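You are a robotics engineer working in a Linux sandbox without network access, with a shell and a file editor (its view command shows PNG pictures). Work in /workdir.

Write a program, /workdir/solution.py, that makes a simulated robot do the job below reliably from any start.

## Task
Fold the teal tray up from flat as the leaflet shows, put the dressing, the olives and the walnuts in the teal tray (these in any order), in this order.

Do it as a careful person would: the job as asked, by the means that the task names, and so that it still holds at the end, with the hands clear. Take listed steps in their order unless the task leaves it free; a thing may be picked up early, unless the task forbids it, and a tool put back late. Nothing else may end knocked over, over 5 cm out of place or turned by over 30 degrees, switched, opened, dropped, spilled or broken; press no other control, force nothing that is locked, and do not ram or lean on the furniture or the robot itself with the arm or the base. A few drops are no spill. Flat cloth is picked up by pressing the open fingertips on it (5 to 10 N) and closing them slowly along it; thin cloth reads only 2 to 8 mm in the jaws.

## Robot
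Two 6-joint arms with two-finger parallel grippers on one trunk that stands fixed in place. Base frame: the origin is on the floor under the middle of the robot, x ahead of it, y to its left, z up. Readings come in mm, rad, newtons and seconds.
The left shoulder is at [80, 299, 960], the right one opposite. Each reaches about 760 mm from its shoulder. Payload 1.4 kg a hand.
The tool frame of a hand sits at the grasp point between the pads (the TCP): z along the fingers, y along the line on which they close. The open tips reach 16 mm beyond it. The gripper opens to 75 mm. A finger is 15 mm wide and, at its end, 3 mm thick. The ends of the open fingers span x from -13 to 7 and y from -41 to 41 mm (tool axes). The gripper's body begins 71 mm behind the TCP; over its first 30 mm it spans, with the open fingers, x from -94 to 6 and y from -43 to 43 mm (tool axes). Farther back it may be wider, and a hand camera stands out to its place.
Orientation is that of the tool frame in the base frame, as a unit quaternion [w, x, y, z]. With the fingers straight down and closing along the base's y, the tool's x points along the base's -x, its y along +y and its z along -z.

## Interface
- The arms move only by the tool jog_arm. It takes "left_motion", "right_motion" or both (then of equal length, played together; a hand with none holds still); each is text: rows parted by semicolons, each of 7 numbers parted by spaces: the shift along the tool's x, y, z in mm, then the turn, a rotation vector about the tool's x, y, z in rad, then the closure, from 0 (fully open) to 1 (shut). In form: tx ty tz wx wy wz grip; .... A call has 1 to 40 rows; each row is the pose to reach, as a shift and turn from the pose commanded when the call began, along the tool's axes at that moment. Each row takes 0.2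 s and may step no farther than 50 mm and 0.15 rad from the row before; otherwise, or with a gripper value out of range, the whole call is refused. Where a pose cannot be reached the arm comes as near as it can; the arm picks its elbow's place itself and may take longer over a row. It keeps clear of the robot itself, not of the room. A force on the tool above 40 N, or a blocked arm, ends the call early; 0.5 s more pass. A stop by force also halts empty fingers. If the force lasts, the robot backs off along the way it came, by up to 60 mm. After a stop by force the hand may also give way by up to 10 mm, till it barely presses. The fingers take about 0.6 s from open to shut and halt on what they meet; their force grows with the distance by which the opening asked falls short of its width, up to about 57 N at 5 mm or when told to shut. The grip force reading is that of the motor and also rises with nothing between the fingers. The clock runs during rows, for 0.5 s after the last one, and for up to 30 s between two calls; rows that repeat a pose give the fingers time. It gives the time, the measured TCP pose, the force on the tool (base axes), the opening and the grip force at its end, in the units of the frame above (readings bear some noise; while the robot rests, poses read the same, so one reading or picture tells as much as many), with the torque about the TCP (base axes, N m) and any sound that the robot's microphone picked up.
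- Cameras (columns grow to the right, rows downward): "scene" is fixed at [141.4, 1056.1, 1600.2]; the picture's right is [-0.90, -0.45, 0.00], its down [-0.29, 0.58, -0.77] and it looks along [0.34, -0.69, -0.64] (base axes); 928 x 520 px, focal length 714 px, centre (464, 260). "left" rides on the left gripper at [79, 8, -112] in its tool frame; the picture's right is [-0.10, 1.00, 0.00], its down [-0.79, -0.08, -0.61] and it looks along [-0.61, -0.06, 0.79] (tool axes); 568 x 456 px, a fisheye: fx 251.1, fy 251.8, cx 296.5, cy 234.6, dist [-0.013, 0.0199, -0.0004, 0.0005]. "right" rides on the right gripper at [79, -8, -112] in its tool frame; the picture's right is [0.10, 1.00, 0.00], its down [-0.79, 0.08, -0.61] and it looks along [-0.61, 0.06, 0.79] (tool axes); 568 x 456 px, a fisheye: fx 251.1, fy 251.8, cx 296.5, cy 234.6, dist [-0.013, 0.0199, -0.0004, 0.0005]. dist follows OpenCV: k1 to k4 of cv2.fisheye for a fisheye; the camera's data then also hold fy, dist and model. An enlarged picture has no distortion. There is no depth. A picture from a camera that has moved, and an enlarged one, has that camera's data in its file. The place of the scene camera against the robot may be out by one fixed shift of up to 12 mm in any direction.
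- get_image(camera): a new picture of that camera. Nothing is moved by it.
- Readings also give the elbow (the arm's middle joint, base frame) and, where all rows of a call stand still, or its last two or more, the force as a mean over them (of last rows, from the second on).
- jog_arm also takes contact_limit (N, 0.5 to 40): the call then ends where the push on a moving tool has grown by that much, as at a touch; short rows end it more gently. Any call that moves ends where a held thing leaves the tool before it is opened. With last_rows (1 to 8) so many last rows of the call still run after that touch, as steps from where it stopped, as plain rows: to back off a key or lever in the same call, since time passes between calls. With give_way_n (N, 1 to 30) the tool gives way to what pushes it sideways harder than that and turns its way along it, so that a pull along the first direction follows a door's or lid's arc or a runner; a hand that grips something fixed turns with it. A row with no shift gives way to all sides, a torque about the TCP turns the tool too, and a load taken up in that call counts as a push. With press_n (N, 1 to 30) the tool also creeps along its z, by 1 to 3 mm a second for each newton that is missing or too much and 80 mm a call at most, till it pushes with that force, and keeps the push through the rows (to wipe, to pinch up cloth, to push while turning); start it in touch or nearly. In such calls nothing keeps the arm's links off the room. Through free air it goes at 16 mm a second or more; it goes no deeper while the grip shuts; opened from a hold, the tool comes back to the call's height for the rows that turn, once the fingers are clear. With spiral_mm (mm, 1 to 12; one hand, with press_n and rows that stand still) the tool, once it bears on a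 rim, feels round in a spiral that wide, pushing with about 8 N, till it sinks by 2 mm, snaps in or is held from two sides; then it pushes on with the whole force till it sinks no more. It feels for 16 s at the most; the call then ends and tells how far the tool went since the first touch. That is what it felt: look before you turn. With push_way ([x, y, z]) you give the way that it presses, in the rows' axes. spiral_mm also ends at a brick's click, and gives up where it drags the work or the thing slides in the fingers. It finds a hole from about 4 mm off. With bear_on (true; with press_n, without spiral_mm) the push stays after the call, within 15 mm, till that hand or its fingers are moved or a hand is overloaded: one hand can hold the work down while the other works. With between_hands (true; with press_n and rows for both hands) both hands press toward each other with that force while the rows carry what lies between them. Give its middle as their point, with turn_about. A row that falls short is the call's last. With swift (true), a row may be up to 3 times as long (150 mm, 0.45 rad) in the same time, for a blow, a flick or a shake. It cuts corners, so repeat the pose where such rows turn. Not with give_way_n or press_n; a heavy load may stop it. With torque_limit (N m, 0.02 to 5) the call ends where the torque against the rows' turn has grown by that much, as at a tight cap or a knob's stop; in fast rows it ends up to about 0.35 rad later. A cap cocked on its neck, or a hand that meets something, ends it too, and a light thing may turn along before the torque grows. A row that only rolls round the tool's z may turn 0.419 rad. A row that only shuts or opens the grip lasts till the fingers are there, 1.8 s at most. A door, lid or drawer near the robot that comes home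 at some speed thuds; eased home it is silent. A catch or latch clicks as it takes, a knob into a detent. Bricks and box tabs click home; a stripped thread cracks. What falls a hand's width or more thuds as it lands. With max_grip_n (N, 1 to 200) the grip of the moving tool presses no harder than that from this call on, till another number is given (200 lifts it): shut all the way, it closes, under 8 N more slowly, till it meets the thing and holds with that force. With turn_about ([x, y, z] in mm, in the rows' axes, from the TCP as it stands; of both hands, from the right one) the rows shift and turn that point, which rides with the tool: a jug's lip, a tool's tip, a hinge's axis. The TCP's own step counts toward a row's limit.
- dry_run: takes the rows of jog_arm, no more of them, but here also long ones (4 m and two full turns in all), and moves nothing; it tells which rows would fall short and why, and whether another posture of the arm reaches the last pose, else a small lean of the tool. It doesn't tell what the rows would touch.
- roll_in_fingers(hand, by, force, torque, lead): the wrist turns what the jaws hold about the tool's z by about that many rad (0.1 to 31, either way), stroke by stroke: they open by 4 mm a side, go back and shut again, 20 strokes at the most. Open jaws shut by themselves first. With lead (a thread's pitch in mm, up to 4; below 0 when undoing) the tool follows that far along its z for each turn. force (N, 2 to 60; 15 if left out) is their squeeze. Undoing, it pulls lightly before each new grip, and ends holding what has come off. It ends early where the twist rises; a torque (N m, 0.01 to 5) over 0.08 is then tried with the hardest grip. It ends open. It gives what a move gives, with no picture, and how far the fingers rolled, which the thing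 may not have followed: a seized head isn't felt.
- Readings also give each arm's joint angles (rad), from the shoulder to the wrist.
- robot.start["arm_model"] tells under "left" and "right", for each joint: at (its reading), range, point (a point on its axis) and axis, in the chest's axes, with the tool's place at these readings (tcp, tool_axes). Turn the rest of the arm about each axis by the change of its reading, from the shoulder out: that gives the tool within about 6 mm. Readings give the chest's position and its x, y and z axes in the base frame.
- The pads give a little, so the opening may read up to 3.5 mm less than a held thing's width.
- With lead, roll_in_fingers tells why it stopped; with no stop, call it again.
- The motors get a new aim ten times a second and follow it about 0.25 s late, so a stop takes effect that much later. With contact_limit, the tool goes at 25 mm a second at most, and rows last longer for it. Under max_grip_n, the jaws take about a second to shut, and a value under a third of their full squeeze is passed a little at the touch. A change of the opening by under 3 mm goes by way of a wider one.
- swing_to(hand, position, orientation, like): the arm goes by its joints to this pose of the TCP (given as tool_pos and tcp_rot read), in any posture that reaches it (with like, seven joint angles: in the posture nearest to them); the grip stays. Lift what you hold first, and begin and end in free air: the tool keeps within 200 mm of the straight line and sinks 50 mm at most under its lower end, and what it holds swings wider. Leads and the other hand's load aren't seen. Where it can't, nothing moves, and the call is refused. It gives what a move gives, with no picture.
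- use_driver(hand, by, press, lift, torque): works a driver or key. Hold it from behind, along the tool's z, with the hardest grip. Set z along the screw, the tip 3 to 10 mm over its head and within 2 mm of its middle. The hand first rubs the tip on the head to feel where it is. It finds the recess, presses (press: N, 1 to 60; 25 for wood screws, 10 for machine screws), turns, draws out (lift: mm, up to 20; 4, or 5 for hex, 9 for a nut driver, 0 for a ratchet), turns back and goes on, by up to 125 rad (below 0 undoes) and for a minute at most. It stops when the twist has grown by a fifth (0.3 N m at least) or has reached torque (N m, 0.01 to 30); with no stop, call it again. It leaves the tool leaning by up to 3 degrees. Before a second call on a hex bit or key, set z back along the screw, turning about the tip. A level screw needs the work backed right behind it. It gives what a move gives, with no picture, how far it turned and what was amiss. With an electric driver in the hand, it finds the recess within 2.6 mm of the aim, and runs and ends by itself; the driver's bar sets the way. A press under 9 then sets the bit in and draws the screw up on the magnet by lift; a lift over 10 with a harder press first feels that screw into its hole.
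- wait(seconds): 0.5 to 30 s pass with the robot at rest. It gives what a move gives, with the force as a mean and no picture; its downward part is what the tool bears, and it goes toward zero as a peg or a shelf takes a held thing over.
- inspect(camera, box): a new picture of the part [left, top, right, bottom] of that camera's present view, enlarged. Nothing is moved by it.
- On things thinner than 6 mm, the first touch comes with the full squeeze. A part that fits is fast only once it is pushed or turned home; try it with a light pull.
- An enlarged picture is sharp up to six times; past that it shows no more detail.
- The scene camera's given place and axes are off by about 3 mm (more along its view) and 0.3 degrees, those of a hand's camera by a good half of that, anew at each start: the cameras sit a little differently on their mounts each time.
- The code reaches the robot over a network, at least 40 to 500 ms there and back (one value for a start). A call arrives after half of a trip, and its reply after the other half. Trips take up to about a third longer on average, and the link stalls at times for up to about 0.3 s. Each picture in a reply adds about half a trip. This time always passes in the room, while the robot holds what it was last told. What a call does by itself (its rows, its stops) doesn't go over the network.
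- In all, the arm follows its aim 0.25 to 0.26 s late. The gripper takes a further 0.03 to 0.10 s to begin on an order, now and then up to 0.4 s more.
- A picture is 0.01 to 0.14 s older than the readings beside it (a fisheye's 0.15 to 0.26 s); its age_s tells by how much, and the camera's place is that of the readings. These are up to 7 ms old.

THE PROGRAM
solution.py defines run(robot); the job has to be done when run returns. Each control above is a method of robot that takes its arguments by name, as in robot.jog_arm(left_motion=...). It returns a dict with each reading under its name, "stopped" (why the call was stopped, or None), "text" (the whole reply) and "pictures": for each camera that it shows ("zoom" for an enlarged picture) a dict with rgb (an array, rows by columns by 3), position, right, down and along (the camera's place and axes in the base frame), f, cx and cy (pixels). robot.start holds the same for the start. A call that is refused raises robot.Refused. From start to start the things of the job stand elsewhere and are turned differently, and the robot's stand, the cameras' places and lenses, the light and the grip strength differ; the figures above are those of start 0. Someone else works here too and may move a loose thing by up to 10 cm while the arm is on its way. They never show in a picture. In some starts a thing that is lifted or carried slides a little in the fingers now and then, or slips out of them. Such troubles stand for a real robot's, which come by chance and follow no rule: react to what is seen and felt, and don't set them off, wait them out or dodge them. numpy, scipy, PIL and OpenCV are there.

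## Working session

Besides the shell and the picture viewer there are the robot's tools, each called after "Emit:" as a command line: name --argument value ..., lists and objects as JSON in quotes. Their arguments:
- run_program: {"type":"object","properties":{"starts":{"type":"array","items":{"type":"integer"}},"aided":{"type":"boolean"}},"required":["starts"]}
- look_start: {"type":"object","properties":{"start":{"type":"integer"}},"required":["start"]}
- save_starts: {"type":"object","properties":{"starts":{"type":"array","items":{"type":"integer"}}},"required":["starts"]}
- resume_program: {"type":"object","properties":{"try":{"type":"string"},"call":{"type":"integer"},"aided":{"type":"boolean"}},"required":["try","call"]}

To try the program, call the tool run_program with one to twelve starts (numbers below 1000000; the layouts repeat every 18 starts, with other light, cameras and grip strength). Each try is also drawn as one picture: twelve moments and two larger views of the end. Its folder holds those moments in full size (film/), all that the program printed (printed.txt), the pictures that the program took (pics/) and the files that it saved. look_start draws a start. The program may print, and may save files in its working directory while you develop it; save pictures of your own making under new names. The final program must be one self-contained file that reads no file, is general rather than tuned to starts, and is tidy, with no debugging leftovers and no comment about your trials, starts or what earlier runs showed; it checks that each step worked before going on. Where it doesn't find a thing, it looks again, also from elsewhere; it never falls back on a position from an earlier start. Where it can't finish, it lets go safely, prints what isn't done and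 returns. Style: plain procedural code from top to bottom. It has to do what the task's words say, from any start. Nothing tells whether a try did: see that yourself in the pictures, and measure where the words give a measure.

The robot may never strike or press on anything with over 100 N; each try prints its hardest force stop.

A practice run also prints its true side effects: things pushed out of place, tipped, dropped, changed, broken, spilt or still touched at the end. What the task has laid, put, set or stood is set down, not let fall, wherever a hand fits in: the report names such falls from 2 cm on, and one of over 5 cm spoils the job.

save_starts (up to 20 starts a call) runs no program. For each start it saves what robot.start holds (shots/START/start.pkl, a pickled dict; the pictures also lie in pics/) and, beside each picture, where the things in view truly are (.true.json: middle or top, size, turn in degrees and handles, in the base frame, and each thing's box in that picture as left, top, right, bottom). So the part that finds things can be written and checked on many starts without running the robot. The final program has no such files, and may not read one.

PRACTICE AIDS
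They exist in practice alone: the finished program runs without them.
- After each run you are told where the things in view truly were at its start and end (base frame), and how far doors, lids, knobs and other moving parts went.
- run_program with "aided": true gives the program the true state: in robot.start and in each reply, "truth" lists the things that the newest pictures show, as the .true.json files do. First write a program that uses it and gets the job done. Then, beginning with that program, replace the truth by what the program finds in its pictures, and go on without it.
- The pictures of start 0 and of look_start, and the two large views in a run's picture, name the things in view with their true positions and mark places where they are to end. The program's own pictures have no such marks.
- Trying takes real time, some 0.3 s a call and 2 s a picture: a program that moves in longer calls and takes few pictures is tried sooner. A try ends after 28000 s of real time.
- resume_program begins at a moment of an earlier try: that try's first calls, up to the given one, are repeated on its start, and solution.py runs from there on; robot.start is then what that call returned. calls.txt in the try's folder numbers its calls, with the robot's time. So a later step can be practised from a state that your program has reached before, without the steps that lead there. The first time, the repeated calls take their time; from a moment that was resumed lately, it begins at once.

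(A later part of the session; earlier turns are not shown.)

```bash
cd /workdir/src; cat p1.py
```

```text
# ---------------------------------------------------------- seeing the tray

def hinge(point, axis, degrees):
    return turned_about([*point, CARD / 2], rotation(vec(*axis) * np.radians(degrees)))


def panels(angles):
    """Each panel's pose in the tray's frame at these crease angles, and its outline when flat."""
    result = [(np.eye(4), [(105.3, 46), (-105.3, 46), (-105.3, -46), (105.3, -46)])]
    ear = [(103, 48.3), (141, 48.3), (145, 52.3), (145, 70.5), (120, 85.5), (103, 86.5)]
    flap = [('outer', [(105.3, 47), (147.4, 47), (147.4, -47), (105.3, -47)]),
            ('top', [(147.4, 44), (152.1, 44), (152.1, -44), (147.4, -44)]),
            ('inner', [(152.1, 44), (192.8, 41), (192.8, -41), (152.1, -44)])]
    for side in (1, -1):
        wall = hinge((0, 46 * side), (side, 0, 0), angles.get(('wall', side), 0))
        result.append((wall, np.multiply([(103, 46), (103, 88), (-103, 88), (-103, 46)], (1, side))))
        for end in (1, -1):
            crease = hinge((103 * end, 0), (0, -end, 0), angles.get(('ear', end, side), 0))
            result.append((wall @ crease, np.multiply(ear, (end, side))))
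    for end in (1, -1):
        frame = np.eye(4)
        for name, outline in flap:
            frame = frame @ hinge((outline[0][0] * end, 0), (0, -end, 0), angles.get((name, end), 0))
            result.append((frame, np.multiply(outline, (end, 1))))
    return [(frame, np.array(outline, float)) for frame, outline in result]


def outline_samples():
    """Points round each flat panel, the directions along and out of its edge, and its number."""
    points, along, outward, numbers = [], [], [], []
    for number, (_, outline) in enumerate(panels({})):
        for a, b in zip(outline, np.roll(outline, -1, 0)):
            length = np.linalg.norm(b - a)
            if length < 6:
                continue
            way = (b - a) / length
            normal = vec(way[1], -way[0])
            normal *= np.sign(normal @ (a - outline.mean(0)))
            for distance in np.linspace(2, length - 2, max(2, int(length / 4))):
                points.append([*(a + way * distance), CARD / 2])
                along.append([*way, 0])
                outward.append([*normal, 0])
                numbers.append(number)
    return np.array(points), np.array(along), np.array(outward), np.array(numbers)


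OUTLINE = outline_samples()


def prepare(picture):
    """A picture with its camera's pose and the masks that the searches use."""
    rgb = picture['rgb'].astype(np.float32)
    red, green, blue = cv2.split(cv2.GaussianBlur(rgb, (0, 0), 1.0))
    teal = (green > np.minimum(1.28 * red + 5, red + 40)) & (blue > 0.95 * red + 3) & (blue < 1.08 * green)
    light = ~teal & (green > max(0.3 * np.percentile(green, 90), 0.75 * np.median(np.r_[0, green[teal]])))
    axes = np.stack([picture['right'], picture['down'], picture['along']], 1)
    return SimpleNamespace(
        lens=picture, pose=pose(picture['position'], Rotation.from_matrix(axes).as_matrix()),
        rgb=cv2.GaussianBlur(rgb, (0, 0), 0.6),
        teal=teal.astype(np.float32), light=light.astype(np.float32))


def take_picture(camera):
    view = prepare(took(S.robot.get_image(camera=camera))['pictures'][camera])
    if camera in HANDS:
        view.pose = measured(camera) @ inv(as_read(camera)) @ view.pose
    return view


def project(view, points):
    x, y, z = np.moveaxis(apply(inv(view.pose), points), -1, 0)
    lens = view.lens
    if lens.get('model') == 'fisheye':
        radius = np.hypot(x, y) + 1e-9
        angle = np.arctan2(radius, z)
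        scale = angle * np.polyval([*lens['dist'][::-1], 1], angle ** 2) / radius
    else:
        scale = 1 / np.maximum(z, 1)
    return np.stack([lens['cx'] + lens['f'] * x * scale,
                     lens['cy'] + lens.get('fy', lens['f']) * y * scale], -1)


def sample(image, pixels):
    return cv2.remap(image, pixels.astype(np.float32), None, cv2.INTER_LINEAR)


def silhouette(view, tray, angles):
    mask = np.zeros(view.teal.shape, np.uint8)
    for frame, outline in panels(angles):
        rim = np.linspace(outline, np.roll(outline, -1, 0), 8, endpoint=False, axis=1).reshape(-1, 2)
        for z in (0, CARD):
            pixels = project(view, apply(tray @ frame, np.c_[rim, np.full(len(rim), z)]))
            cv2.fillPoly(mask, [np.clip(pixels * 16, -3e4, 3e4).astype(np.int32)], 1, shift=4)
    return mask.astype(np.float32)


def panel_points(tray, angles, points, numbers):
    frames = np.array([tray @ frame for frame, _ in panels(angles)])[numbers]
    return np.einsum('nij,nj->ni', frames[:, :3, :3], points) + frames[:, :3, 3]


def match_edges(view, tray, angles, reach):
    """Points on the model's silhouette, each with the teal edge found across it within reach."""
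    points, along, outward, numbers = OUTLINE
    world = panel_points(tray, angles, points, numbers)
    pixels = project(view, world)
    along, outward, upward = (project(view, panel_points(tray, angles, points + way, numbers)) - pixels
                              for way in (along, outward, vec(0, 0, 1)))
    normals = np.c_[along[:, 1], -along[:, 0]] / (np.linalg.norm(along, axis=1, keepdims=True) + 1e-9)
    normals *= np.sign((normals * outward).sum(1, keepdims=True))
    face = np.sign((normals * upward).sum(1, keepdims=True)) * CARD / 2
    points, pixels = points + face * [0, 0, 1], pixels + face * upward

    mask = silhouette(view, tray, angles)
    scale = view.lens['f'] / np.linalg.norm(world - view.pose[:3, 3], axis=1)
    keep = (sample(mask, (pixels - 4 * normals)[None])[0] > 0.5) & (apply(inv(view.pose), world)[:, 2] > 10)
    for distance in (2.5, 4, 6):
        keep &= sample(mask, (pixels + normals * distance * np.maximum(1, 0.8 * scale)[:, None])[None])[0] < 0.01
    points, numbers, pixels, normals = points[keep], numbers[keep], pixels[keep], normals[keep]
    if not keep.any():
        return points, numbers, pixels, normals

    margin = max(3, round(2.5 * np.median(scale[keep])))
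    offsets = np.arange(-reach - margin - 2, reach + margin + 2.1)
    lines = pixels[:, None] + offsets[:, None] * normals[:, None]
    teal, colour = sample(view.teal, lines) > 0.5, sample(view.rgb, lines)
    red, green = colour[..., 0], colour[..., 1]
    i = np.arange(margin + 2, len(offsets) - margin - 2)
    inner, outer = i - margin, i + margin
    rise = red[:, outer] - red[:, inner]
    is_edge = (teal[:, inner] & teal[:, inner - 1] & ~teal[:, outer] & ~teal[:, outer + 1]
               & (rise > np.minimum(0.45 * red[:, inner] + 6, 55))
               & (green[:, outer] > 0.8 * green[:, inner]))
    score = np.minimum(red[:, i + 1] - red[:, i - 1], rise) / (red[:, outer] + 1)
    score *= is_edge * (1 - 0.5 * np.abs(offsets[i]) / reach)
    around, line = i[score.argmax(1), None] + np.arange(-2, 3), np.arange(len(points))[:, None]
    weight = np.maximum(red[line, around + 1] - red[line, around - 1], 0) ** 2 + 1e-6
    pixels = pixels + normals * ((weight * offsets[around]).sum(1) / weight.sum(1))[:, None]
    keep = score.max(1) > 0.08
    return points[keep], numbers[keep], pixels[keep], normals[keep]


def fit_tray(view, guess, angles, free=(), slack=25):
    """Fit the tray's pose, and within some slack the crease angles named in free, to a picture."""
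    spread = np.r_[30, 30, 10, 0.08, 0.08, 0.2, [slack] * len(free)]

    def state(x):
        x = x * spread
        return (pose(x[:3]) @ turned_about(guess[:3, 3], rotation(x[3:6])) @ guess,
                {**angles, **{name: angles.get(name, 0) + d for name, d in zip(free, x[6:])}})

    def misses(x):
        return ((project(view, panel_points(*state(x), points, numbers)) - pixels) * normals).sum(1)

    x, unit = np.zeros(len(spread)), np.eye(len(spread))
    for reach in (40, 30, 20, 12, 8, 5, 4, 3):
        points, numbers, pixels, normals = match_edges(view, *state(x), reach)
        if len(points) < 8:
            return SimpleNamespace(tray=guess, angles=angles, edges=0, overlap=0)
        miss = misses(x)
        slope = np.stack([(misses(x + 1e-3 * way) - miss) / 1e-3 for way in unit], 1)
        change = np.zeros(len(x))
        for width in np.maximum(0.7, reach / vec(1, 2, 4, 5, 5)):
            weight = 1 / (2 * width * (1 + ((miss + slope @ change) / width) ** 2)) ** 2
            normal = slope.T @ (slope * weight[:, None]) + unit
            change = np.linalg.solve(normal, -slope.T @ (weight * miss) - x)
        x = x + change
    tray, fitted = state(x)
    mask = silhouette(view, tray, fitted)
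    band = cv2.dilate(mask, np.ones((31, 31), np.uint8)) - mask
    right = (mask * view.teal).sum()
    wrong = (mask * view.light).sum() + (band * view.teal).sum()
    return SimpleNamespace(tray=tray, angles=fitted, edges=int((np.abs(misses(x)) < 1.5).sum()),
                           overlap=right / (right + wrong + 1))


def scan_creases(view, tray, angles, free):
    """The angles with each free crease set where the tray's shape covers teal clearly better, if it does."""
    gain = view.teal - view.light
    for name in free:
        trials = [angles] + [{**angles, name: angle} for angle in range(-60 * (name[0] == 'ear'), 101, 10)]
        scores = np.array([(silhouette(view, tray, trial) * gain).sum() for trial in trials])
        if scores.max() > scores[0] + 150:
            angles = trials[scores.argmax()]
    return angles


def ear_angle(view, tray, ear):
    """The angle at which an ear's outline lies on edges in the picture, in front of teal or not."""
    points, along, _, numbers = OUTLINE
    keep = (points[:, 0] * ear[1] > 108) & (points[:, 1] * ear[2] > 48)
    shade, scores = np.log(cv2.GaussianBlur(view.rgb, (0, 0), 0.8) + 8), {}
    for angle in range(-45, 121, 5):
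        pixels, ahead = (project(view, panel_points(tray, {**S.angles, ear: angle}, places[keep], numbers[keep]))
                         for places in (points, points + along))
        normals = (ahead - pixels)[:, ::-1] * [1, -1]
        normals /= np.linalg.norm(normals, axis=1, keepdims=True) + 1e-9
        lines = sample(shade, pixels[:, None] + np.arange(-4, 5)[:, None] * normals[:, None])
        scores[angle] = np.minimum(np.abs(lines[:, 3:] - lines[:, :-3]).max((1, 2)), 0.4).mean()
    return max(scores, key=scores.get)


def search_tray(view, centre, angles, span, turn):
    """The pose, within a span and a turn of centre, where the tray's shape covers teal best."""
    card = panel_points(np.eye(4), angles, OUTLINE[0] - 6 * OUTLINE[2], OUTLINE[3])[::4]
    hull = cv2.convexHull(card[:, :2].astype(np.float32))[:, 0]
    ways = np.stack(cos_sin(np.arange(0, 360, 10)), 1)
    ring = np.c_[np.r_[hull + 35 * hull / np.linalg.norm(hull, axis=1, keepdims=True),
                       ways * (np.abs(hull).max(0) + 70)], np.zeros(len(hull) + len(ways))]
    steps = np.arange(-span, span + 1, 15.0)
    places = np.stack(np.meshgrid(steps, steps, 0), -1).reshape(-1, 1, 3)
    gain, best = cv2.GaussianBlur(view.teal - view.light, (0, 0), 3), (-np.inf, centre)
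    for yaw in np.arange(-turn, turn + 1, 10):
        inside, outside = (project(view, apply(centre, places + p @ rot_z(yaw).T)) for p in (card, ring))
        score = sample(gain, inside).mean(1) - sample(view.teal, outside).mean(1)
        if score.max() > best[0]:
            best = score.max(), centre @ pose(places[score.argmax(), 0], rot_z(yaw))
    return best[1]


def levelling(view, tray):
    """The correction of a camera's pose that brings the tray it sees flat onto the table."""
    wrist = view.pose[:3, 3]
    turn = turned_about(wrist, rotation(np.cross(tray[:3, 2], [0, 0, 1])))
    return raised(turn, TABLE - apply(turn, tray[:3, 3])[2])


def find_table_edge(view, tray):
    """The x of the table's front edge, or the nearest x seen if the table runs on past it."""
    x, y = np.meshgrid(np.arange(120, tray[0, 3] - 60, 2), np.arange(-260, 261, 10))
    best, edge = 0.2, None
    for slope in np.arange(-0.1, 0.11, 0.02):
        pixels = project(view, np.stack([x + slope * y, tray[1, 3] + y, TABLE + 0 * x], -1))
        blue = sample(view.rgb[..., 2], pixels)
        seen = (sample(np.ones_like(view.teal), pixels) > 0.99) & (blue > 3)
        step = np.log((blue[:, 8:] + 8) / (blue[:, :-8] + 8)) * seen[:, :-8]
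        step = np.convolve(np.median(step, 0), np.ones(5) / 5, 'same')
        if step.max() > best:
            best, edge = step.max(), x[0, step.argmax() + 4]
    return x[0, seen.mean(0).round().argmax()] if edge is None else edge


def at(hand, position, axes, point=HEEL):
    """The tool pose that puts a tool point at a position in the tray's frame."""
    return S.tray[hand] @ placed(position, axes, point)


def pushing(hand, position, axes, force, point=HEEL):
    return loaded(hand, at(hand, position, axes, point), S.tray[hand][:3, :3] @ force, point)


def tip_in_tray(hand, point=HEEL):
    return apply(inv(S.tray[hand]) @ measured(hand), point)


def holding_jar():
    return S.closure['right'] == 1 and 38 < finger_gap('right') < 54


def mask_held_jar(view):
    """Take what the jar in the right hand covers out of the search for the tray."""
    rim = apply(measured('right'), HOLD) + circle(JAR_RADIUS + 5)
    ends = np.r_[rim + [0, 0, GRASP], rim - [0, 0, JARS[S.held] - GRASP + 6]]
    for image in (view.teal, view.light, view.rgb):
        cv2.fillConvexPoly(image, cv2.convexHull(project(view, ends).astype(np.int32)), 0)


def quality(fit):
    return fit.overlap + fit.edges / 1000


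def well_seen(fit, least_overlap=0.9):
    return (fit.edges >= 35 and fit.overlap > least_overlap
            and fit.tray[2, 2] > 0.975 and abs(fit.tray[2, 3] - TABLE) < 35)


def look(hand, free=(), span=0):
    """Renew a hand's estimate of the tray and of the free crease angles; True if it saw them.

    With a span the tray is also searched for that far from where it was thought to be."""
    S.command[hand] = measured(hand)
    view, guesses = take_picture(hand), [S.tray[hand]]
    if holding_jar():
        mask_held_jar(view)
    if span:
        guesses.append(search_tray(view, S.tray[hand], S.angles, span, 40))
    loose, slack = (free, 25) if free else ([name for name in S.angles if S.angles[name]], 3)
    fit = max((fit_tray(view, guess, S.angles, loose, slack) for guess in guesses), key=quality)
    scanned = scan_creases(view, fit.tray, fit.angles, free)
    if scanned is not fit.angles:
        fit = max(fit, fit_tray(view, fit.tray, scanned, free), key=quality)
    note('look', hand, view, free, fit)
    if not well_seen(fit, 0.6 if holding_jar() else 0.9):
        return False
    tip, tilt = apply(measured(hand), TIP), np.cross(fit.tray[:3, 2], [0, 0, 1])
    S.skew[hand] = S.skew[hand] + rot_z(-azimuth_to(hand, tip)) @ tilt
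    S.tray[hand] = turned_about(tip, rotation(tilt)) @ fit.tray
    S.command[hand] = measured(hand)
    S.angles.update({name: fit.angles[name] for name in free})
    return True


def arrive(hand, position, axes, point=HEEL, within=4, closure=None, span=0):
    """Bring a tool point to a position in the tray's frame, correcting by eye."""
    for _ in range(4):
        glide(hand, at(hand, position, axes, point), closure=closure)
        seen = look(hand, span=span)
        if np.linalg.norm(tip_in_tray(hand, point) - position) < within:
            break
    return seen


# ---------------------------------------------------------- seeing the jars

def lid_blobs(view, name):
    """Outlines of the patches that have a lid's colour, at several degrees of strictness."""
    red, green, blue = cv2.split(view.rgb + 4)
    if name == 'dressing':
        colour, levels = np.minimum(blue / green, blue / red / 1.2), (1.05, 1.2)
    elif name == 'olives':
        colour, levels = red / green * (blue + 5 > 0.45 * green), (1.9, 2.3, 2.7)
    else:
        bright = (red > 0.45 * np.percentile(green, 90)) & (red > 0.97 * green) & (green > 0.55 * red)
        colour, levels = (green - blue) / red * bright, (0.34, 0.39, 0.45, 0.52)
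    for level in levels:
        mask = cv2.morphologyEx((colour > level).astype(np.uint8), cv2.MORPH_OPEN, np.ones((3, 3), np.uint8))
        for contour in cv2.findContours(mask, cv2.RETR_EXTERNAL, cv2.CHAIN_APPROX_NONE)[0]:
            hull = cv2.convexHull(contour)
            if cv2.contourArea(contour) > max(60, 0.8 * cv2.contourArea(hull)):
                yield contour[:, 0].astype(float)


def sharpen_outline(view, blob):
    """Shift each point of an outline to where the colour changes fastest; also gives that change."""
    normals = (np.roll(blob, 3, 0) - np.roll(blob, -3, 0)) @ [[0, 1], [-1, 0]]
    normals /= np.linalg.norm(normals, axis=1, keepdims=True) + 1e-9
    normals *= np.sign((normals * (blob - blob.mean(0))).sum())
    offsets = np.arange(-3, 4.1, 0.5)
    colour = sample(view.rgb, blob[:, None] + offsets[:, None] * normals[:, None])
    change = np.linalg.norm(colour[:, 2:] - colour[:, :-2], axis=2)
    weight = np.maximum(change - 0.6 * change.max(1, keepdims=True), 0) + 1e-6
    shift = median_filter(weight @ offsets[1:-1] / weight.sum(1), 7, mode='wrap')
    return blob + shift[:, None] * normals, np.percentile(change.max(1), 35)


def sight_line(view, pixel):
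    x, y = (pixel - [view.lens['cx'], view.lens['cy']]) / view.lens['f']
    radius = np.hypot(x, y) + 1e-9
    z = radius / np.tan(radius) if view.lens.get('model') == 'fisheye' else 1
    return view.pose[:3, :3] @ [x, y, z]


def fit_lid(view, blob, height):
    """The middle of a level lid, near a height, whose outline fits a blob; and the misfit in mm."""
    ways = np.stack(cos_sin(np.arange(0, 360, 15)), 1)
    rim = circle(JAR_RADIUS)
    extent = (blob @ ways.T).max(0)
    eye, line = view.pose[:3, 3], sight_line(view, blob.mean(0))
    start = eye + line * (height - 4 - eye[2]) / min(line[2], -0.05)
    scale = np.linalg.norm(start - eye) / view.lens['f']

    def misses(centre):
        top, skirt = ((project(view, centre + rim - [0, 0, drop]) @ ways.T).max(0) for drop in (0, LID))
        beyond = extent - np.clip(extent, top, np.maximum(top, skirt))
        return np.r_[beyond, (centre[2] - height) / 8]

    if not 0.4 < np.ptp(blob, axis=0).max() * scale / (2 * JAR_RADIUS) < 2:
        return start, np.inf
    result = least_squares(misses, start, loss='soft_l1', f_scale=0.7)
    return result.x, np.sqrt(np.mean(result.fun ** 2)) * scale


def find_lid(view, name, foot):
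    """Where the middle of a jar's lid is, or None if the picture does not show it whole."""
    height, best = foot + JARS[name], (1.5, None)
    for blob in lid_blobs(view, name):
        outline, contrast = sharpen_outline(view, blob)
        centre, misfit = fit_lid(view, outline, height)
        note('lid', name, centre, misfit, contrast)
        if misfit < best[0] and contrast > 10 and abs(centre[2] - height) < 35 and S.edge < centre[0] < 900:
            best = misfit, centre
    return best[1]
```

```bash
cd /workdir/src; cat p2.py p4.py
```

```text
# ------------------------------------------------------------------ survey

def require(condition, failure):
    if not condition:
        raise RuntimeError(failure)


def find_blank():
    """Find the flat blank and the table's edge through the left hand's camera."""
    for place in (None, (300, 150, 1040), (330, 320, 1040), (330, 0, 1040)):
        if place:
            glide('left', pose(place, lean(0, 10)), closure=0)
        view = take_picture('left')
        fit = fit_tray(view, search_tray(view, on_table(450, 150, 90), {}, 300, 90), {})
        if well_seen(fit):
            correction = levelling(view, fit.tray)
            view.pose, tray = correction @ view.pose, correction @ fit.tray
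            S.tray = {hand: on_table(*tray[:2, 3], yaw_of(tray) % 180) for hand in HANDS}
            S.edge = find_table_edge(view, tray)
            return
    raise RuntimeError('the blank was not found')


def survey_jars():
    """Look from one place after another for the lids of the waiting jars; one in the tray waits no more."""
    found, names = {}, list(S.waiting)
    for y, azimuth, tilt in ((-200, 5, 22), (-230, 5, 42), (-350, 0, 15), (-100, 25, 25), (50, 35, 15), (None,) * 3):
        if all(name in found for name in names):
            break
        if y is not None:
            glide('right', pose([330, y, 1060], lean(azimuth, tilt)), closure=0)
        view = take_picture('scene' if y is None else 'right')
        fit = max((fit_tray(view, guess, S.angles) for guess in
                   (S.tray['right'], search_tray(view, S.tray['right'], S.angles, 120, 30))), key=quality)
        note('look', 'right', view, (), fit)
        tray = S.tray['right']
        if y is not None and well_seen(fit, 0.3 if S.folded else 0.9):       # jars may hide part of it
            correction = levelling(view, fit.tray)
            view.pose, tray = correction @ view.pose, correction @ fit.tray
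            if gap_between(S.tray['right'], tray)[0] > 50:
                S.tray['right'] = tray
        for name in names:
            lid = None if name in found else find_lid(view, name, TABLE + BOARD)
            if lid is not None:
                found[name], (u, v, z) = lid, apply(inv(tray), lid)
                if S.folded and abs(u) < 100 and abs(v) < 45 and abs(z - JARS[name]) < 25:
                    S.waiting.remove(name)
        note('survey', view, found)
    return found


def park_right():
    for _ in range(3):
        S.command['right'] = measured('right')
        height = max(0, 920 - S.command['right'][2, 3])
        if glide('right', lifted('right', height / 2), lifted('right', height), pose([300, -170, 990], lean(35, 20))):
            return


def clear_of_jars(x, jars):
    """The y at which the blank, and the right hand at work on it, keep clear of the jars."""
    beside = [lid[1] + 275 - max(0, abs(lid[0] - x) - 90) for lid in jars.values()]
    return min(max([140, *beside]), 200, 560 - 0.85 * x)


def rest_pose(hand):
    """Over the hand's own end of the tray, from where its camera sees all the panels."""
    return at(hand, [END[hand] * 70, 0, 85], from_end(hand, 36))


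def watch(hand, free=()):
    """Go to the rest pose and find the tray again, wherever it has got to."""
    for height in (0, 70, 150):
        goal = raised(rest_pose(hand), height)
        over = raised(goal, 70 * (gap_between(S.command[hand], goal)[0] > 160))
        glide(hand, lifted(hand, max(0, (over - S.command[hand])[2, 3])), over, goal, closure=1)
        before = S.tray[hand]
        if look(hand, free, span=150):
            if gap_between(before, S.tray[hand])[0] > 30:
                S.tray[OTHER[hand]] = S.tray[hand]
            return
    raise RuntimeError('the tray was lost from sight')


# --------------------------------------------------------- sliding the blank

def hover(hand, u, height, travel=(0, 0, 0)):
    """Bring shut fingers over a spot on the blank's middle line, no more tilted than reach demands.

    Close to the shoulder the hand is turned so that its camera stands out to the side."""
    spot = apply(S.tray[hand], [u, 0, 0])
    nearest = min(distance_to(hand, spot), distance_to(hand, spot + travel))
    azimuth = azimuth_to(hand, spot) - END[hand] * np.interp(nearest, (200, 310), (70, 0))
    for tilt in range(5, 56, 5):
        axes = lean(azimuth, tilt)
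        if all(in_reach(hand, placed(spot + way, axes, HEEL), 0.9) for way in (travel, [0, 0, height])):
            break
    return arrive(hand, [u, 0, height], rot_z(-yaw_of(S.tray[hand])) @ axes,
                  within=4 + height / 4, closure=1, span=150)


def drag(spots, shift, turn):
    """Press fingertips on the flat blank, each at its u, and slide it by a shift and a turn."""
    ways, pulls, touch = {}, {}, {}
    parts = np.linspace(0, 1, int(max(np.linalg.norm(shift) / 10, abs(turn) / 3)) + 3)

    def pressing(hand, way, pull, down=12):
        return loaded(hand, pose(way) @ touch[hand], pull - vec(0, 0, down), HEEL)

    for hand, u in spots.items():
        arm = u * S.tray[hand][:3, 0] * [1, 1, 0]
        way = np.array([shift * part + rot_z(turn * part) @ arm - arm for part in parts])
        steps = np.gradient(way, axis=0)
        steps /= np.linalg.norm(steps, axis=1, keepdims=True) + 0.2
        ways[hand], pulls[hand] = way + 7 * steps * parts[:, None], 7 * steps
        if not (hover(hand, u, 110, way[-1]) and hover(hand, u, 15, way[-1])):
            return
        touch[hand] = raised(S.command[hand], CARD - tip_in_tray(hand)[2])
    going = (move({hand: [pressing(hand, 0, 0, down) for down in (0, 4, 8, 12)] for hand in spots}, step=6)
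             and move({hand: [pressing(hand, *row) for row in zip(ways[hand], pulls[hand])] for hand in spots},
                      step=12, press_n=15))
    aims = {hand: ways[hand][-1] for hand in spots}
    for _ in range(3):
        short = {hand: (apply(touch[hand], HEEL) + ways[hand][-1] - apply(measured(hand), HEEL)) * [1, 1, 0]
                 for hand in spots}
        note('short', short, [S.reading[h + '_wrist_force'] for h in spots])
        if not (going and 6 < max(map(np.linalg.norm, short.values())) < 40):
            break
        aims = {hand: aims[hand] + short[hand] for hand in spots}
        going = move({hand: [pressing(hand, aims[hand], pulls[hand][-1])] for hand in spots}, step=5, press_n=15)
    move({hand: [placed(apply(measured(hand), HEEL) + [0, 0, z], touch[hand][:3, :3], HEEL) for z in (8, 25, 90)]
          for hand in spots}, step=20)
    for hand, tray in S.tray.items():
        S.tray[hand] = pose(shift) @ turned_about(tray[:3, 3], rot_z(turn)) @ tray


def slide_blank(goal):
    """Bring the flat blank to where both hands can work on it."""
    for attempt in range(12):
        require(hover('left', 0, 110) or hover('left', 0, 220), 'the blank was lost from sight')
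        tray = S.tray['right'] = S.tray['left']
        shift, turn = (goal - tray)[:3, 3] * [1, 1, 0], yaw_of(goal) - yaw_of(tray)
        note('slide', shift, turn)
        leeway = 1 + max(0, attempt - 2) / 6
        if np.linalg.norm(shift) < 12 * leeway and abs(turn) < 6 * leeway:
            for hand in HANDS:
                watch(hand)
            return
        room = vec(max(0, S.edge + 35 + 125 * abs(tray[0, 0]) - goal[0, 3]), 0, 0)
        if abs(turn) < 6 * leeway or np.linalg.norm(shift + room) > 45:
            drag({'left': 0}, shift + room, 0)
        else:
            drag({'left': 125, 'right': -125}, shift, turn)
            park_right()
    raise RuntimeError('the blank could not be slid into reach')


# ---------------------------------------------------------- the long walls

def press_down(hand, spot, axes, force, outward):
    """The rows that bring a fingertip down on the card and make it bear on it, less after force stops."""
    force = max(force - 4 * S.stops, 0.75 * force)
    return [at(hand, [*spot, CARD], axes)] + [
        pushing(hand, [*spot, CARD], axes, vec(0, outward, -force) * part) for part in (0.3, 0.65, 1)]


def lift_off(hand, spot, axes, height):
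    move({hand: [at(hand, [*spot, z], axes) for z in (CARD, 8, height)]}, step=20)


def crease_wall(wall):
    """One hand holds a long wall flat; the other swings the rest of the blank up from its far rim.

    A rim that lies on the table is lifted by the friction of the outer finger's pad."""
    side = -wall[1]
    lifter, holder = ('right', 'left') if side > 0 else ('left', 'right')
    tilt, u, spot = (14, -70, (0, -64)) if side > 0 else (20, 80, (-18, 64))
    holding, held = from_end(holder, 36), max(0, S.angles[wall] - 2)
    rim = 92 * vec(*cos_sin(held)) + 42 * vec(*cos_sin(max(0, S.angles['wall', side]) + held))
    radius, slope = np.linalg.norm(rim), np.degrees(np.arctan2(rim[1], rim[0]))
    flat = rim[1] < 14
    low = 0 if flat else rim[1] - 12
    v = rim[0] - 46 + (rim[1] - low) * 0.2
    for tilt in range(tilt, 33, 3):
        axes = rot_z(14 * flat) @ rot_x(-4 * side * flat) @ from_end(lifter, tilt)
        if in_reach(lifter, at(lifter, [u, 0, 120], axes)):
            break
    clear = 5 + min(S.attempt, 3)
    inward = 9 if rim[1] < 6 else 6

    def finger(gap=56):
        point = HEEL + [0, (gap / 2 if flat else -2.2) * side * np.sign(axes[1, 1]), 0]
        return point, 1 - gap / 75 * flat

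    def at_rim(out, z, share, down):
        force = vec(0, -side * inward * share, -down * flat)
        return pushing(lifter, [u, side * (v + out), low + z], axes, force, point)

    def swung(angle, share=1):
        c, s = cos_sin(angle + slope)
        point, closure = finger(np.interp(angle, (15, 42), (56, 10)))
        return pushing(lifter, [u, side * (radius * c - 46), radius * s - rim[1] + low + sunk], axes,
                       vec(0, -side * inward * share, 0), point), closure

    point, closure = finger()
    glide(lifter, at(lifter, [u, side * 105, 55], axes, point), closure=closure)
    arrive(holder, [*spot, 45], holding, within=30, closure=1, span=150)
    arrive(holder, [*spot, 8 + held / 2], holding, within=3)
    look(lifter, span=45)
    arrive(lifter, [u, side * (v + clear if held < 1 else 96), low + 5], axes, point, within=1.5)
    move({holder: press_down(holder, spot, holding, 30, 5 * side),
          lifter: [S.command[lifter], at_rim(clear, 3, 0, 0), at_rim(clear, 0, 0, 0), at_rim(clear, 0, 0, 10)]})
    sunk = np.clip(tip_in_tray(lifter, point)[2], -4, 3) if flat else 0
    nudges = [(0.6, 7), (1, 7), (1.4, 7), (1.4, 7), (1, 10), (0.6, 14), (0.6, 14), (1, 11)]
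    move({lifter: [at_rim(0, sunk, share, down) for share, down in nudges]})
    note('tip', 'push', lifter, point)
    arc = [angle for angle in (0.7, 2, 4, 6.5, 9, 12, 15, *range(18, 62, 4)) if angle + slope < 62]
    move({lifter: [at_rim(0, sunk, 1, down) for down in (8, 5, 3, 1)] + [swung(angle) for angle in arc]})
    dwell(4)
    note('tip', 'top', lifter, finger(10)[0])
    move({lifter: [swung(52 - slope, 0.5), swung(42 - slope, 0), at(lifter, [u, side * 105, 55], axes)]})
    lift_off(holder, spot, holding, 50)
    glide(holder, rest_pose(holder))
    S.angles[wall] = max(S.angles[wall], 20)
    glide(lifter, lifted(lifter, 25), rest_pose(lifter), closure=1)
    watch('left', WALLS)


def raise_wall(wall):
    """One hand holds the floor down; the other pushes a creased wall up and well past upright."""
    side = wall[1]
    pusher, holder = ('right', 'left') if side > 0 else ('left', 'right')
    ramp, u, spot = 20 * (side > 0), -55 * side, (20 * side, -16 * side)
    axes, holding = rot_x(-ramp) @ from_end(pusher, 40), from_end(holder, 39)
    point = HEEL + [0, -2.2 * side * np.sign(axes[1, 1]), 0]

    def push(v, z, inward, down=0):
        return pushing(pusher, [u, side * v, z], axes, vec(0, -side * inward, -down), point)

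    def contact(angle):
        c, s = cos_sin(max(angle, 5))
        z = max(42 * s - np.interp(angle, (start, start + 15, 70, 85), (15, 10, 10, 14)), 5)
        return 46 + 42 * c + (42 * s - z) * max(np.tan(np.radians(12 - ramp)), -c / s) + s, z

    def reached():
        return side * tip_in_tray(pusher, point)[1]

    glide(pusher, at(pusher, [u - 20 * side, side * 105, 65], axes, point), closure=1)
    arrive(holder, [*spot, 60], holding, within=5, closure=1, span=150)
    move({holder: [at(holder, [*spot, z], holding) for z in (50, 30, 12, 5)]
          + press_down(holder, spot, holding, 26, 4 * side)})
    note('tip', 'press', holder, HEEL)
    look(pusher, [wall], span=45)
    start = min(S.angles[wall], 65)
    v, z = contact(start)
    arrive(pusher, [u, side * (v + 6), z], axes, point, within=3)
    move({pusher: [push(v, z, force) for force in (2, 4, 6)]
          + [push(*contact(angle), 8.5) for angle in np.arange(start, 86, 3)]})
    note('tip', '80', pusher, point)
    if reached() < 60:
        move({pusher: [push(44, 26, 6), push(40, 25, 6, 1), push(36, 24, 6, 1), push(32, 23, 6, 2),
                       push(28, 22, 5.5, 3), push(24, 21, 4.5, 3)]}, hold=1)
        v, z = 24, 21
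        for _ in range(7):
            past, height = 46 - reached(), tip_in_tray(pusher, point)[2]
            note('tip', 'over', pusher, point)
            if height < 0.68 * past:
                break
            if past < 19:
                v -= min(23 - past, 7)
            else:
                z = max(z - min(height - 0.58 * past, 8), 5)
            move({pusher: [push(v, z, 4.5, 3 if z == 21 else 6)]}, step=2, hold=1)
        dwell(7)
        note('tip', 'top', pusher, point)
        move({pusher: [push(28, 21, 3, 2), push(38, 22, 2), push(50, 24, 0)]}, step=25)
        S.angles[wall] = 82
    move({pusher: [at(pusher, [u, side * 75, 32], axes, point),
                   at(pusher, [u - 10 * side, side * 75, 65], axes, point)]}, step=25)
    lift_off(holder, spot, holding, 65)
    glide(holder, rest_pose(holder))
    glide(pusher, rest_pose(pusher))
    watch('left', WALLS + [('ear', 1, side)])
    S.angles['ear', -1, side] = S.angles['ear', 1, side]        # the floor bends both ears back alike


def repeat_until(name, angle, step, *arguments):
    """Do a step until its crease is seen to rest at the angle or more; each attempt asks a degree less."""
    for S.attempt in range(9):
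        if S.angles[name] >= angle - S.attempt:
            return
        require(S.attempt < 8, 'the %s crease did not stay bent' % name[0])
        step(*arguments)
        note('step', step.__name__, name)


def at_station(station, step, wall):
    """Do a step on a wall, after sliding the blank back into reach if it has strayed."""
    distance, angle = gap_between(S.tray['left'], station)
    stretch = distance_to('right', S.tray['left'][:3, 3]) - max(590, distance_to('right', station[:3, 3]))
    if distance > 50 or angle > 0.3 or stretch > 15:
        park_right()
        slide_blank(station)
    step(wall)


def fold_long_walls(station):
    slide_blank(station)
    for step, angle in ((crease_wall, 17), (raise_wall, 79)):
        for wall in WALLS:
            repeat_until(wall, angle, at_station, station, step, wall)


# ------------------------------------------------------------------ the jars

def over_spot(name, u, height, tilt):
    """The right hand's pose when the jar it holds is at a height over its spot in the tray."""
    return at('right', [u, 0, CARD + JARS[name] - GRASP + height], lean(-10, tilt), HOLD)


def jar_azimuth(lid):
    """The way the right hand leans at a jar: from its shoulder, but close to that with the camera aside."""
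    return azimuth_to('right', lid) + np.interp(distance_to('right', lid), (260, 380), (45, 0))


def jar_tilt(name, lid, u):
    """The least tilt at which the right hand can both take a jar and set it in the tray."""
    for tilt in range(24, 60, 3):
        taking = pose(lid - [0, 0, GRASP], lean(jar_azimuth(lid), tilt))
        if all(in_reach('right', target) for target in (taking, raised(taking, 50), over_spot(name, u + 10, 70, tilt))):
            break
    return tilt


def sight_jar(name, lid, u, back, up):
    """Home in on a jar from behind and above it; gives where its lid is, or None if that is not seen."""
    for _ in range(4):
        tilt, azimuth = jar_tilt(name, lid, u), jar_azimuth(lid)
        hover = pose(lid + [*-back * vec(*cos_sin(azimuth)), up - GRASP], lean(azimuth, tilt))
        glide('right', lifted('right', max(0, hover[2, 3] - S.command['right'][2, 3])), hover, closure=0.04)
        S.command['right'] = measured('right')
        view = take_picture('right')
        expected, lid = lid, find_lid(view, name, lid[2] - JARS[name])
        note('jar', name, view, expected, lid)
        if lid is None or np.linalg.norm(lid - expected) < up / 3:
            break
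    return lid


def take_jar(name, lid, u):
    """Grip a jar; gives the hand's tilt, or None if it holds nothing."""
    roughly = sight_jar(name, lid, u, 70, 110)
    if roughly is None:
        return None
    for back, up in ((55, 50), (70, 80)):
        lid = sight_jar(name, roughly, u, back, up)
        if lid is not None:
            tilt = jar_tilt(name, lid, u)
            S.held, S.grasp = name, placed(lid - [0, 0, GRASP], lean(jar_azimuth(lid), tilt), HOLD)
            glide('right', S.grasp, speed=25)
            set_fingers('right', 1, hold=5, max_grip_n=40)
            note('grip', name)
            return tilt if holding_jar() else None
    return None


def lower_jar(goal):
    """Lower the held jar till something bears it; True if that is no higher than the goal."""
    if not (glide('right', raised(goal, 70), raised(goal, 12), speed=25) and holding_jar()):
        return False
    down = S.command['right'][:3, :3].T @ [0, 0, -1]
    move({'right': [S.command['right']]}, hold=10, press_n=4, push_way=down.round(3).tolist())
    S.command['right'] = measured('right')
    return (S.command['right'] - goal)[2, 3] < 25


def release_jar():
    set_fingers('right', min(0.18, S.closure['right']), hold=3)
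    glide('right', lifted('right', 45), lifted('right', 100), speed=30)


def set_jar_in(name, u, tilt):
    """Carry the held jar over the tray and stand it on its spot, unless it is lost on the way."""
    for height in (110, 110, 150, 110, 190, 110):
        before, lookout = S.tray['right'], over_spot(name, -25 - 1.8 * tilt, height, tilt)
        glide('right', lifted('right', max(0, lookout[2, 3] + 12 - S.command['right'][2, 3])), speed=30)
        if holding_jar():
            glide('right', lookout, speed=35)
        note('grip', name)
        if not holding_jar():
            return
        if (look('right', span=150) and gap_between(before, S.tray['right'])[0] < 40
                and lower_jar(over_spot(name, u, 0, tilt))):
            return
    raise RuntimeError('the %s found no room in the tray' % name)


def fill_tray():
    """Stand the jars in the tray, the nearest first and from the far end on."""
    glide('left', lifted('left', 60), pose([280, 400, 980], lean(0, 10)))
    for _ in range(10):
        lids = survey_jars()
        seen = [name for name in S.waiting if name in lids]
        if not seen:
            break
        name = min(seen, key=lambda name: distance_to('right', lids[name]))
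        u = 60 * (len(S.waiting) - 2)
        note('mark', name)
        tilt = take_jar(name, lids[name], u)
        if tilt:
            set_jar_in(name, u, tilt)
        note('grip', name)
        release_jar()
    require(not S.waiting, 'not every jar was found and seen to stand in the tray')
    park_right()
```

```bash
cd /workdir; ls runs/096_start323/state_*; awk '$1>=330 && $1<=520' runs/096_start323/log.txt | cut -c1-190
```

```text
runs/096_start323/state_114.pkl
runs/096_start323/state_132.pkl
runs/096_start323/state_133.pkl
runs/096_start323/state_143.pkl
runs/096_start323/state_169.pkl
runs/096_start323/state_17.pkl
runs/096_start323/state_193.pkl
runs/096_start323/state_194.pkl
runs/096_start323/state_208.pkl
runs/096_start323/state_237.pkl
runs/096_start323/state_261.pkl
runs/096_start323/state_262.pkl
runs/096_start323/state_315.pkl
runs/096_start323/state_316.pkl
runs/096_start323/state_33.pkl
runs/096_start323/state_330.pkl
runs/096_start323/state_398.pkl
runs/096_start323/state_425.pkl
runs/096_start323/state_452.pkl
runs/096_start323/state_47.pkl
runs/096_start323/state_486.pkl
runs/096_start323/state_493.pkl
runs/096_start323/state_510.pkl
runs/096_start323/state_527.pkl
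runs/096_start323/state_69.pkl
runs/096_start323/state_7.pkl
runs/096_start323/state_91.pkl
330 697s    look l 142 0.95  d5 [ -3.  -3. 105.] [-0. -3.] 
330 697s mark bring [-7.  0.  0.] 0.5210461022215895 (369 140 y78 t0) W 87 91 |89 89 o89 t89 i90 |96 92 o0 t0 i-0
335 710s    look l 176 0.96  d5 [71. -3. 83.] [-1. -2.] w-=92/91 w+=88/87
338 715s    look l 110 0.97  d14 [ 8. 51. 64.] [-0. -2.] 
340 718s    look l 106 0.98  d10 [31. 48. 66.] [-1. -2.] 
342 720s    look l 98 0.97  d2 [22. 46. 64.] [-1. -3.] 
344 724s    pinch l [14. 47. 14.] c [15. 47. 13.] F [-1. -0.  0.] g 1.0 
346 736s    tipped l [70. 46. 86.] c [71. 47. 87.] F [-1. -0.  0.] g 1.0 
351 749s    look l 190 0.96  d7 [68. -5. 91.] [-0. -3.] w-=93/91 w+=92/92 o+=20/20
355 760s    look r 147 0.97  d30 [-90. -14.  67.] [-2.  5.] 
357 762s    look r 181 0.97  d4 [-31.  42.  61.] [-2.  5.] 
359 765s    look r 184 0.97  d1 [-39.  46.  60.] [-3.  5.] 
361 769s    pinch r [-31.  45.  15.] c [-30.  45.  13.] F [1. 1. 2.] g 1.0 
362 769s    look l 137 0.94  d27 [151.   9. 105.] [-0. -2.] o+=20/20
364 772s    look l 179 0.94  d4 [214.   7.  61.] [-2. -2.] o+=21/20
371 794s    roll l [97. -0. 16.] c [93.  0. 13.] F [ 2. -4.  1.] g 22.9 
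373 797s    shut l [106.   1.   5.] c [104.   0.   3.] F [ 1. -1. -0.] g 5.2 
375 801s    seat l [105.   1.  -1.] c [103.   0.  -5.] F [1. 1. 9.] g 6.2 
378 809s    again l [106.   0.  22.] c [103.   0.  21.] F [ 1. -2.  0.] g 5.5 
380 815s    seat l [106.  -2.  -0.] c [103.   0.  -5.] F [2. 0. 8.] g 6.2 
383 821s    again l [108.   1.  22.] c [103.   0.  21.] F [ 2.  2. -1.] g 5.5 
385 827s    seat l [105.  -1.  -1.] c [103.   0.  -5.] F [ 1.  2. 11.] g 6.2 
388 834s    again l [107.   2.  21.] c [103.   0.  21.] F [1. 1. 0.] g 5.5 
390 840s    seat l [105.  -1.  -1.] c [103.   0.  -5.] F [ 0.  0. 10.] g 6.2 
398 855s    look l 169 0.96  d4 [70.  5. 90.] [-1. -1.] w-=92/91 w+=90/90 o+=50/52 i+=48/74
398 855s STEP ('outer', 1) est W 92 90 |95 95 o50 t56 i48 |95 90 o89 t90 i90 TRUE (374 143 y77 t0) W 91 90 |89 89 o52 t32 i74 |89 89 o89 t89 i90
402 864s    look r 165 0.97  d10 [-70.   8.  87.] [-2.  5.] 
404 867s    look r 152 0.97  d3 [-34.  44.  61.] [-2.  5.] 
406 871s    pinch r [-32.  45.  14.] c [-30.  46.  13.] F [-0.  0.  1.] g 1.0 
407 871s    look l 118 0.95  d9 [147.  14. 105.] [-1. -2.] o+=54/52 i+=51/74
409 874s    look l 152 0.96  d5 [169.   6.  77.] [-3. -3.] o+=52/52 i+=51/74
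413 886s   ! ['stopped in row 3 (left hand): the force on the tool passed its limit at 45 N (the readings are from after the stop); the commanded pose is now the mea']
414 888s   ! ['stopped in row 6 (left hand): the force on the tool passed its limit at 47 N (the readings are from after the stop); the commanded pose is now the mea']
415 890s   ! ['stopped in row 5 (left hand): the force on the tool passed its limit at 45 N (the readings are from after the stop); the commanded pose is now the mea']
415 890s    roll l [114.  -4.  40.] c [114.  -4.  40.] F [ 2.  2. 17.] g 27.3 
416 891s   ! ['stopped in row 5 (left hand): the force on the tool passed its limit at 49 N (the readings are from after the stop); the commanded pose is now the mea']
417 893s    shut l [103.  -4.  41.] c [104.   0.  41.] F [ 1.  1. 19.] g 0.0 
425 908s    look l 163 0.96  d6 [75.  6. 82.] [-1. -2.] w-=92/91 w+=89/90 o+=54/53 i+=53/58
425 908s STEP ('outer', 1) est W 92 89 |95 95 o54 t56 i53 |95 90 o89 t90 i90 TRUE (379 135 y75 t0) W 91 90 |92 92 o53 t55 i58 |89 89 o89 t89 i90
429 917s    look r 194 0.97  d10 [-63.   7.  90.] [-2.  5.] 
431 919s    look r 161 0.97  d1 [-36.  45.  61.] [-2.  4.] 
433 924s    pinch r [-29.  46.  13.] c [-30.  46.  13.] F [-0. -1.  1.] g 1.0 
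434 924s    look l 120 0.95  d19 [133.  11. 109.] [-0. -2.] o+=74/53 i+=47/58
436 927s    look l 155 0.96  d19 [172.   7.  82.] [-1. -1.] o+=52/53 i+=58/58
440 938s   ! ['stopped in row 3 (left hand): the force on the tool passed its limit at 50 N (the readings are from after the stop); the commanded pose is now the mea']
441 940s   ! ['stopped in row 7 (left hand): the force on the tool passed its limit at 45 N (the readings are from after the stop); the commanded pose is now the mea']
442 942s   ! ['stopped in row 6 (left hand): the force on the tool passed its limit at 46 N (the readings are from after the stop); the commanded pose is now the mea']
442 942s    roll l [119.  -6.  42.] c [119.  -6.  42.] F [ 2.  3. 17.] g 27.0 
443 944s   ! ['stopped in row 5 (left hand): the force on the tool passed its limit at 48 N (the readings are from after the stop); the commanded pose is now the mea']
444 946s    shut l [109.  -6.  43.] c [104.   0.  42.] F [ 1.  2. 12.] g 0.0 
452 961s    look l 166 0.96  d4 [71.  7. 80.] [-1. -1.] w-=92/91 w+=90/90 o+=54/53 i+=58/59
452 961s STEP ('outer', 1) est W 92 90 |95 95 o54 t56 i58 |95 90 o89 t90 i90 TRUE (383 127 y73 t0) W 91 90 |93 97 o53 t55 i59 |89 89 o89 t89 i90
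456 969s    look r 170 0.97  d11 [-63.   6.  84.] [-2.  4.] 
458 972s    look r 167 0.97  d2 [-35.  43.  64.] [-2.  4.] 
460 977s    pinch r [-32.  48.  13.] c [-30.  46.  13.] F [-0. -1.  0.] g 1.0 
461 977s    look l 124 0.95  d19 [134.  14. 107.] [-0. -2.] o+=75/53 i+=46/59
463 980s    look l 156 0.96  d19 [171.   5.  81.] [-1. -2.] o+=51/53 i+=59/59
469 995s    roll l [97. -1. 14.] c [93.  0. 13.] F [ 1. -0. -0.] g 24.7 
471 998s    shut l [107.  -1.   2.] c [104.  -0.   1.] F [-0.  3.  2.] g 5.5 
473 1003s    seat l [105.  -1.  -0.] c [103.  -0.  -7.] F [ 2.  5. 19.] g 6.2 
476 1008s    again l [107.  -0.  19.] c [103.   0.  19.] F [ 1. -1.  0.] g 6.0 
478 1014s   ! ['heard: click']
478 1014s    seat l [106.  -3.   0.] c [103.  -0.  -7.] F [ 1.  1. 16.] g 6.5 
486 1030s    look l 184 0.97  d2 [70.  1. 87.] [-1. -1.] w-=91/90 w+=89/89 o+=90/89
486 1030s STEP ('outer', 1) est W 91 89 |95 95 o90 t90 i90 |95 90 o89 t90 i90 TRUE (386 125 y72 t0) W 90 89 |89 89 o89 t88 i91 |89 89 o89 t89 i90
491 1043s    look r 303 0.89  d23 [-333.  -55.  280.] [-2.  4.] 
491 1043s survey {'dressing': array([  3.,  14., -18.]), 'olives': array([ -6.,  15., -12.])}
493 1046s    look r 281 0.89  d30 [-353.  -76.  268.] [-2.  4.] 
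493 1046s survey {'dressing': array([  3.,  14., -18.]), 'olives': array([ -6.,  15., -12.]), 'walnuts': array([ -3.,  18., -24.])}
493 1046s mark dressing (386 125 y72 t0) W 90 89 |89 89 o89 t88 i91 |89 89 o89 t89 i90
495 1049s    jar dressing true [ 527. -262.  840.] seen-prior [  4. -13.  27.] seen-true [7. 1. 8.]
497 1052s    jar dressing true [ 527. -262.  840.] seen-prior [ 1. -0.  0.] seen-true [9. 1. 9.]
499 1058s   grip dressing tcp [ 538. -260.  826.] c [ 537. -261.  826.] F [-1.  0.  0.] g 46.3 ([527.0, -262.0, 796.0], 0, array([-324., -254.,   56.]))
501 1065s   grip dressing tcp [346.  64. 928.] c [347.  66. 929.] F [-1. -1. -2.] g 46.3 ([354.0, 38.0, 896.0], 1, array([-93.,   4., 156.]))
502 1065s    look r 118 0.96  d4 [-77.   2. 158.] [-2.  4.] 
504 1073s   grip dressing tcp [392. 204. 819.] c [392. 204. 819.] F [-1. -2.  9.] g 46.3 ([401.0, 177.0, 786.0], 0, array([54.,  2., 46.]))
508 1081s    look r 266 0.75  d20 [-333.  -61.  270.] [-3.  5.] 
508 1081s survey {'dressing': array([-1., 14., -5.]), 'olives': array([-16.,  17.,  -9.])}
510 1084s    look r 233 0.76  d20 [-354.  -76.  267.] [-3.  5.] 
510 1084s survey {'dressing': array([-1., 14., -5.]), 'olives': array([-16.,  17.,  -9.]), 'walnuts': array([ -4.,  17., -16.])}
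510 1084s mark olives (386 125 y72 t0) W 90 89 |89 89 o89 t88 i91 |89 89 o89 t89 i90
512 1088s    jar olives true [ 597. -301.  828.] seen-prior [ 24. -20.  13.] seen-true [ 8. -3.  4.]
514 1091s    jar olives true [ 597. -301.  828.] seen-prior [-1. -1.  1.] seen-true [ 7. -3.  5.]
516 1097s   grip olives tcp [ 604. -304.  810.] c [ 605. -304.  811.] F [ 2. -1.  1.] g 47.1 ([597.0, -303.0, 790.0], 0, array([-342., -333.,   50.]))
518 1105s   grip olives tcp [355.  77. 914.] c [354.  77. 918.] F [ 0.  2. -1.] g 47.1 ([365.0, 57.0, 892.0], 1, array([-71.,  -1., 152.]))
519 1105s    look r 109 0.96  d3 [-66.  -1. 146.] [-3.  5.] 
```

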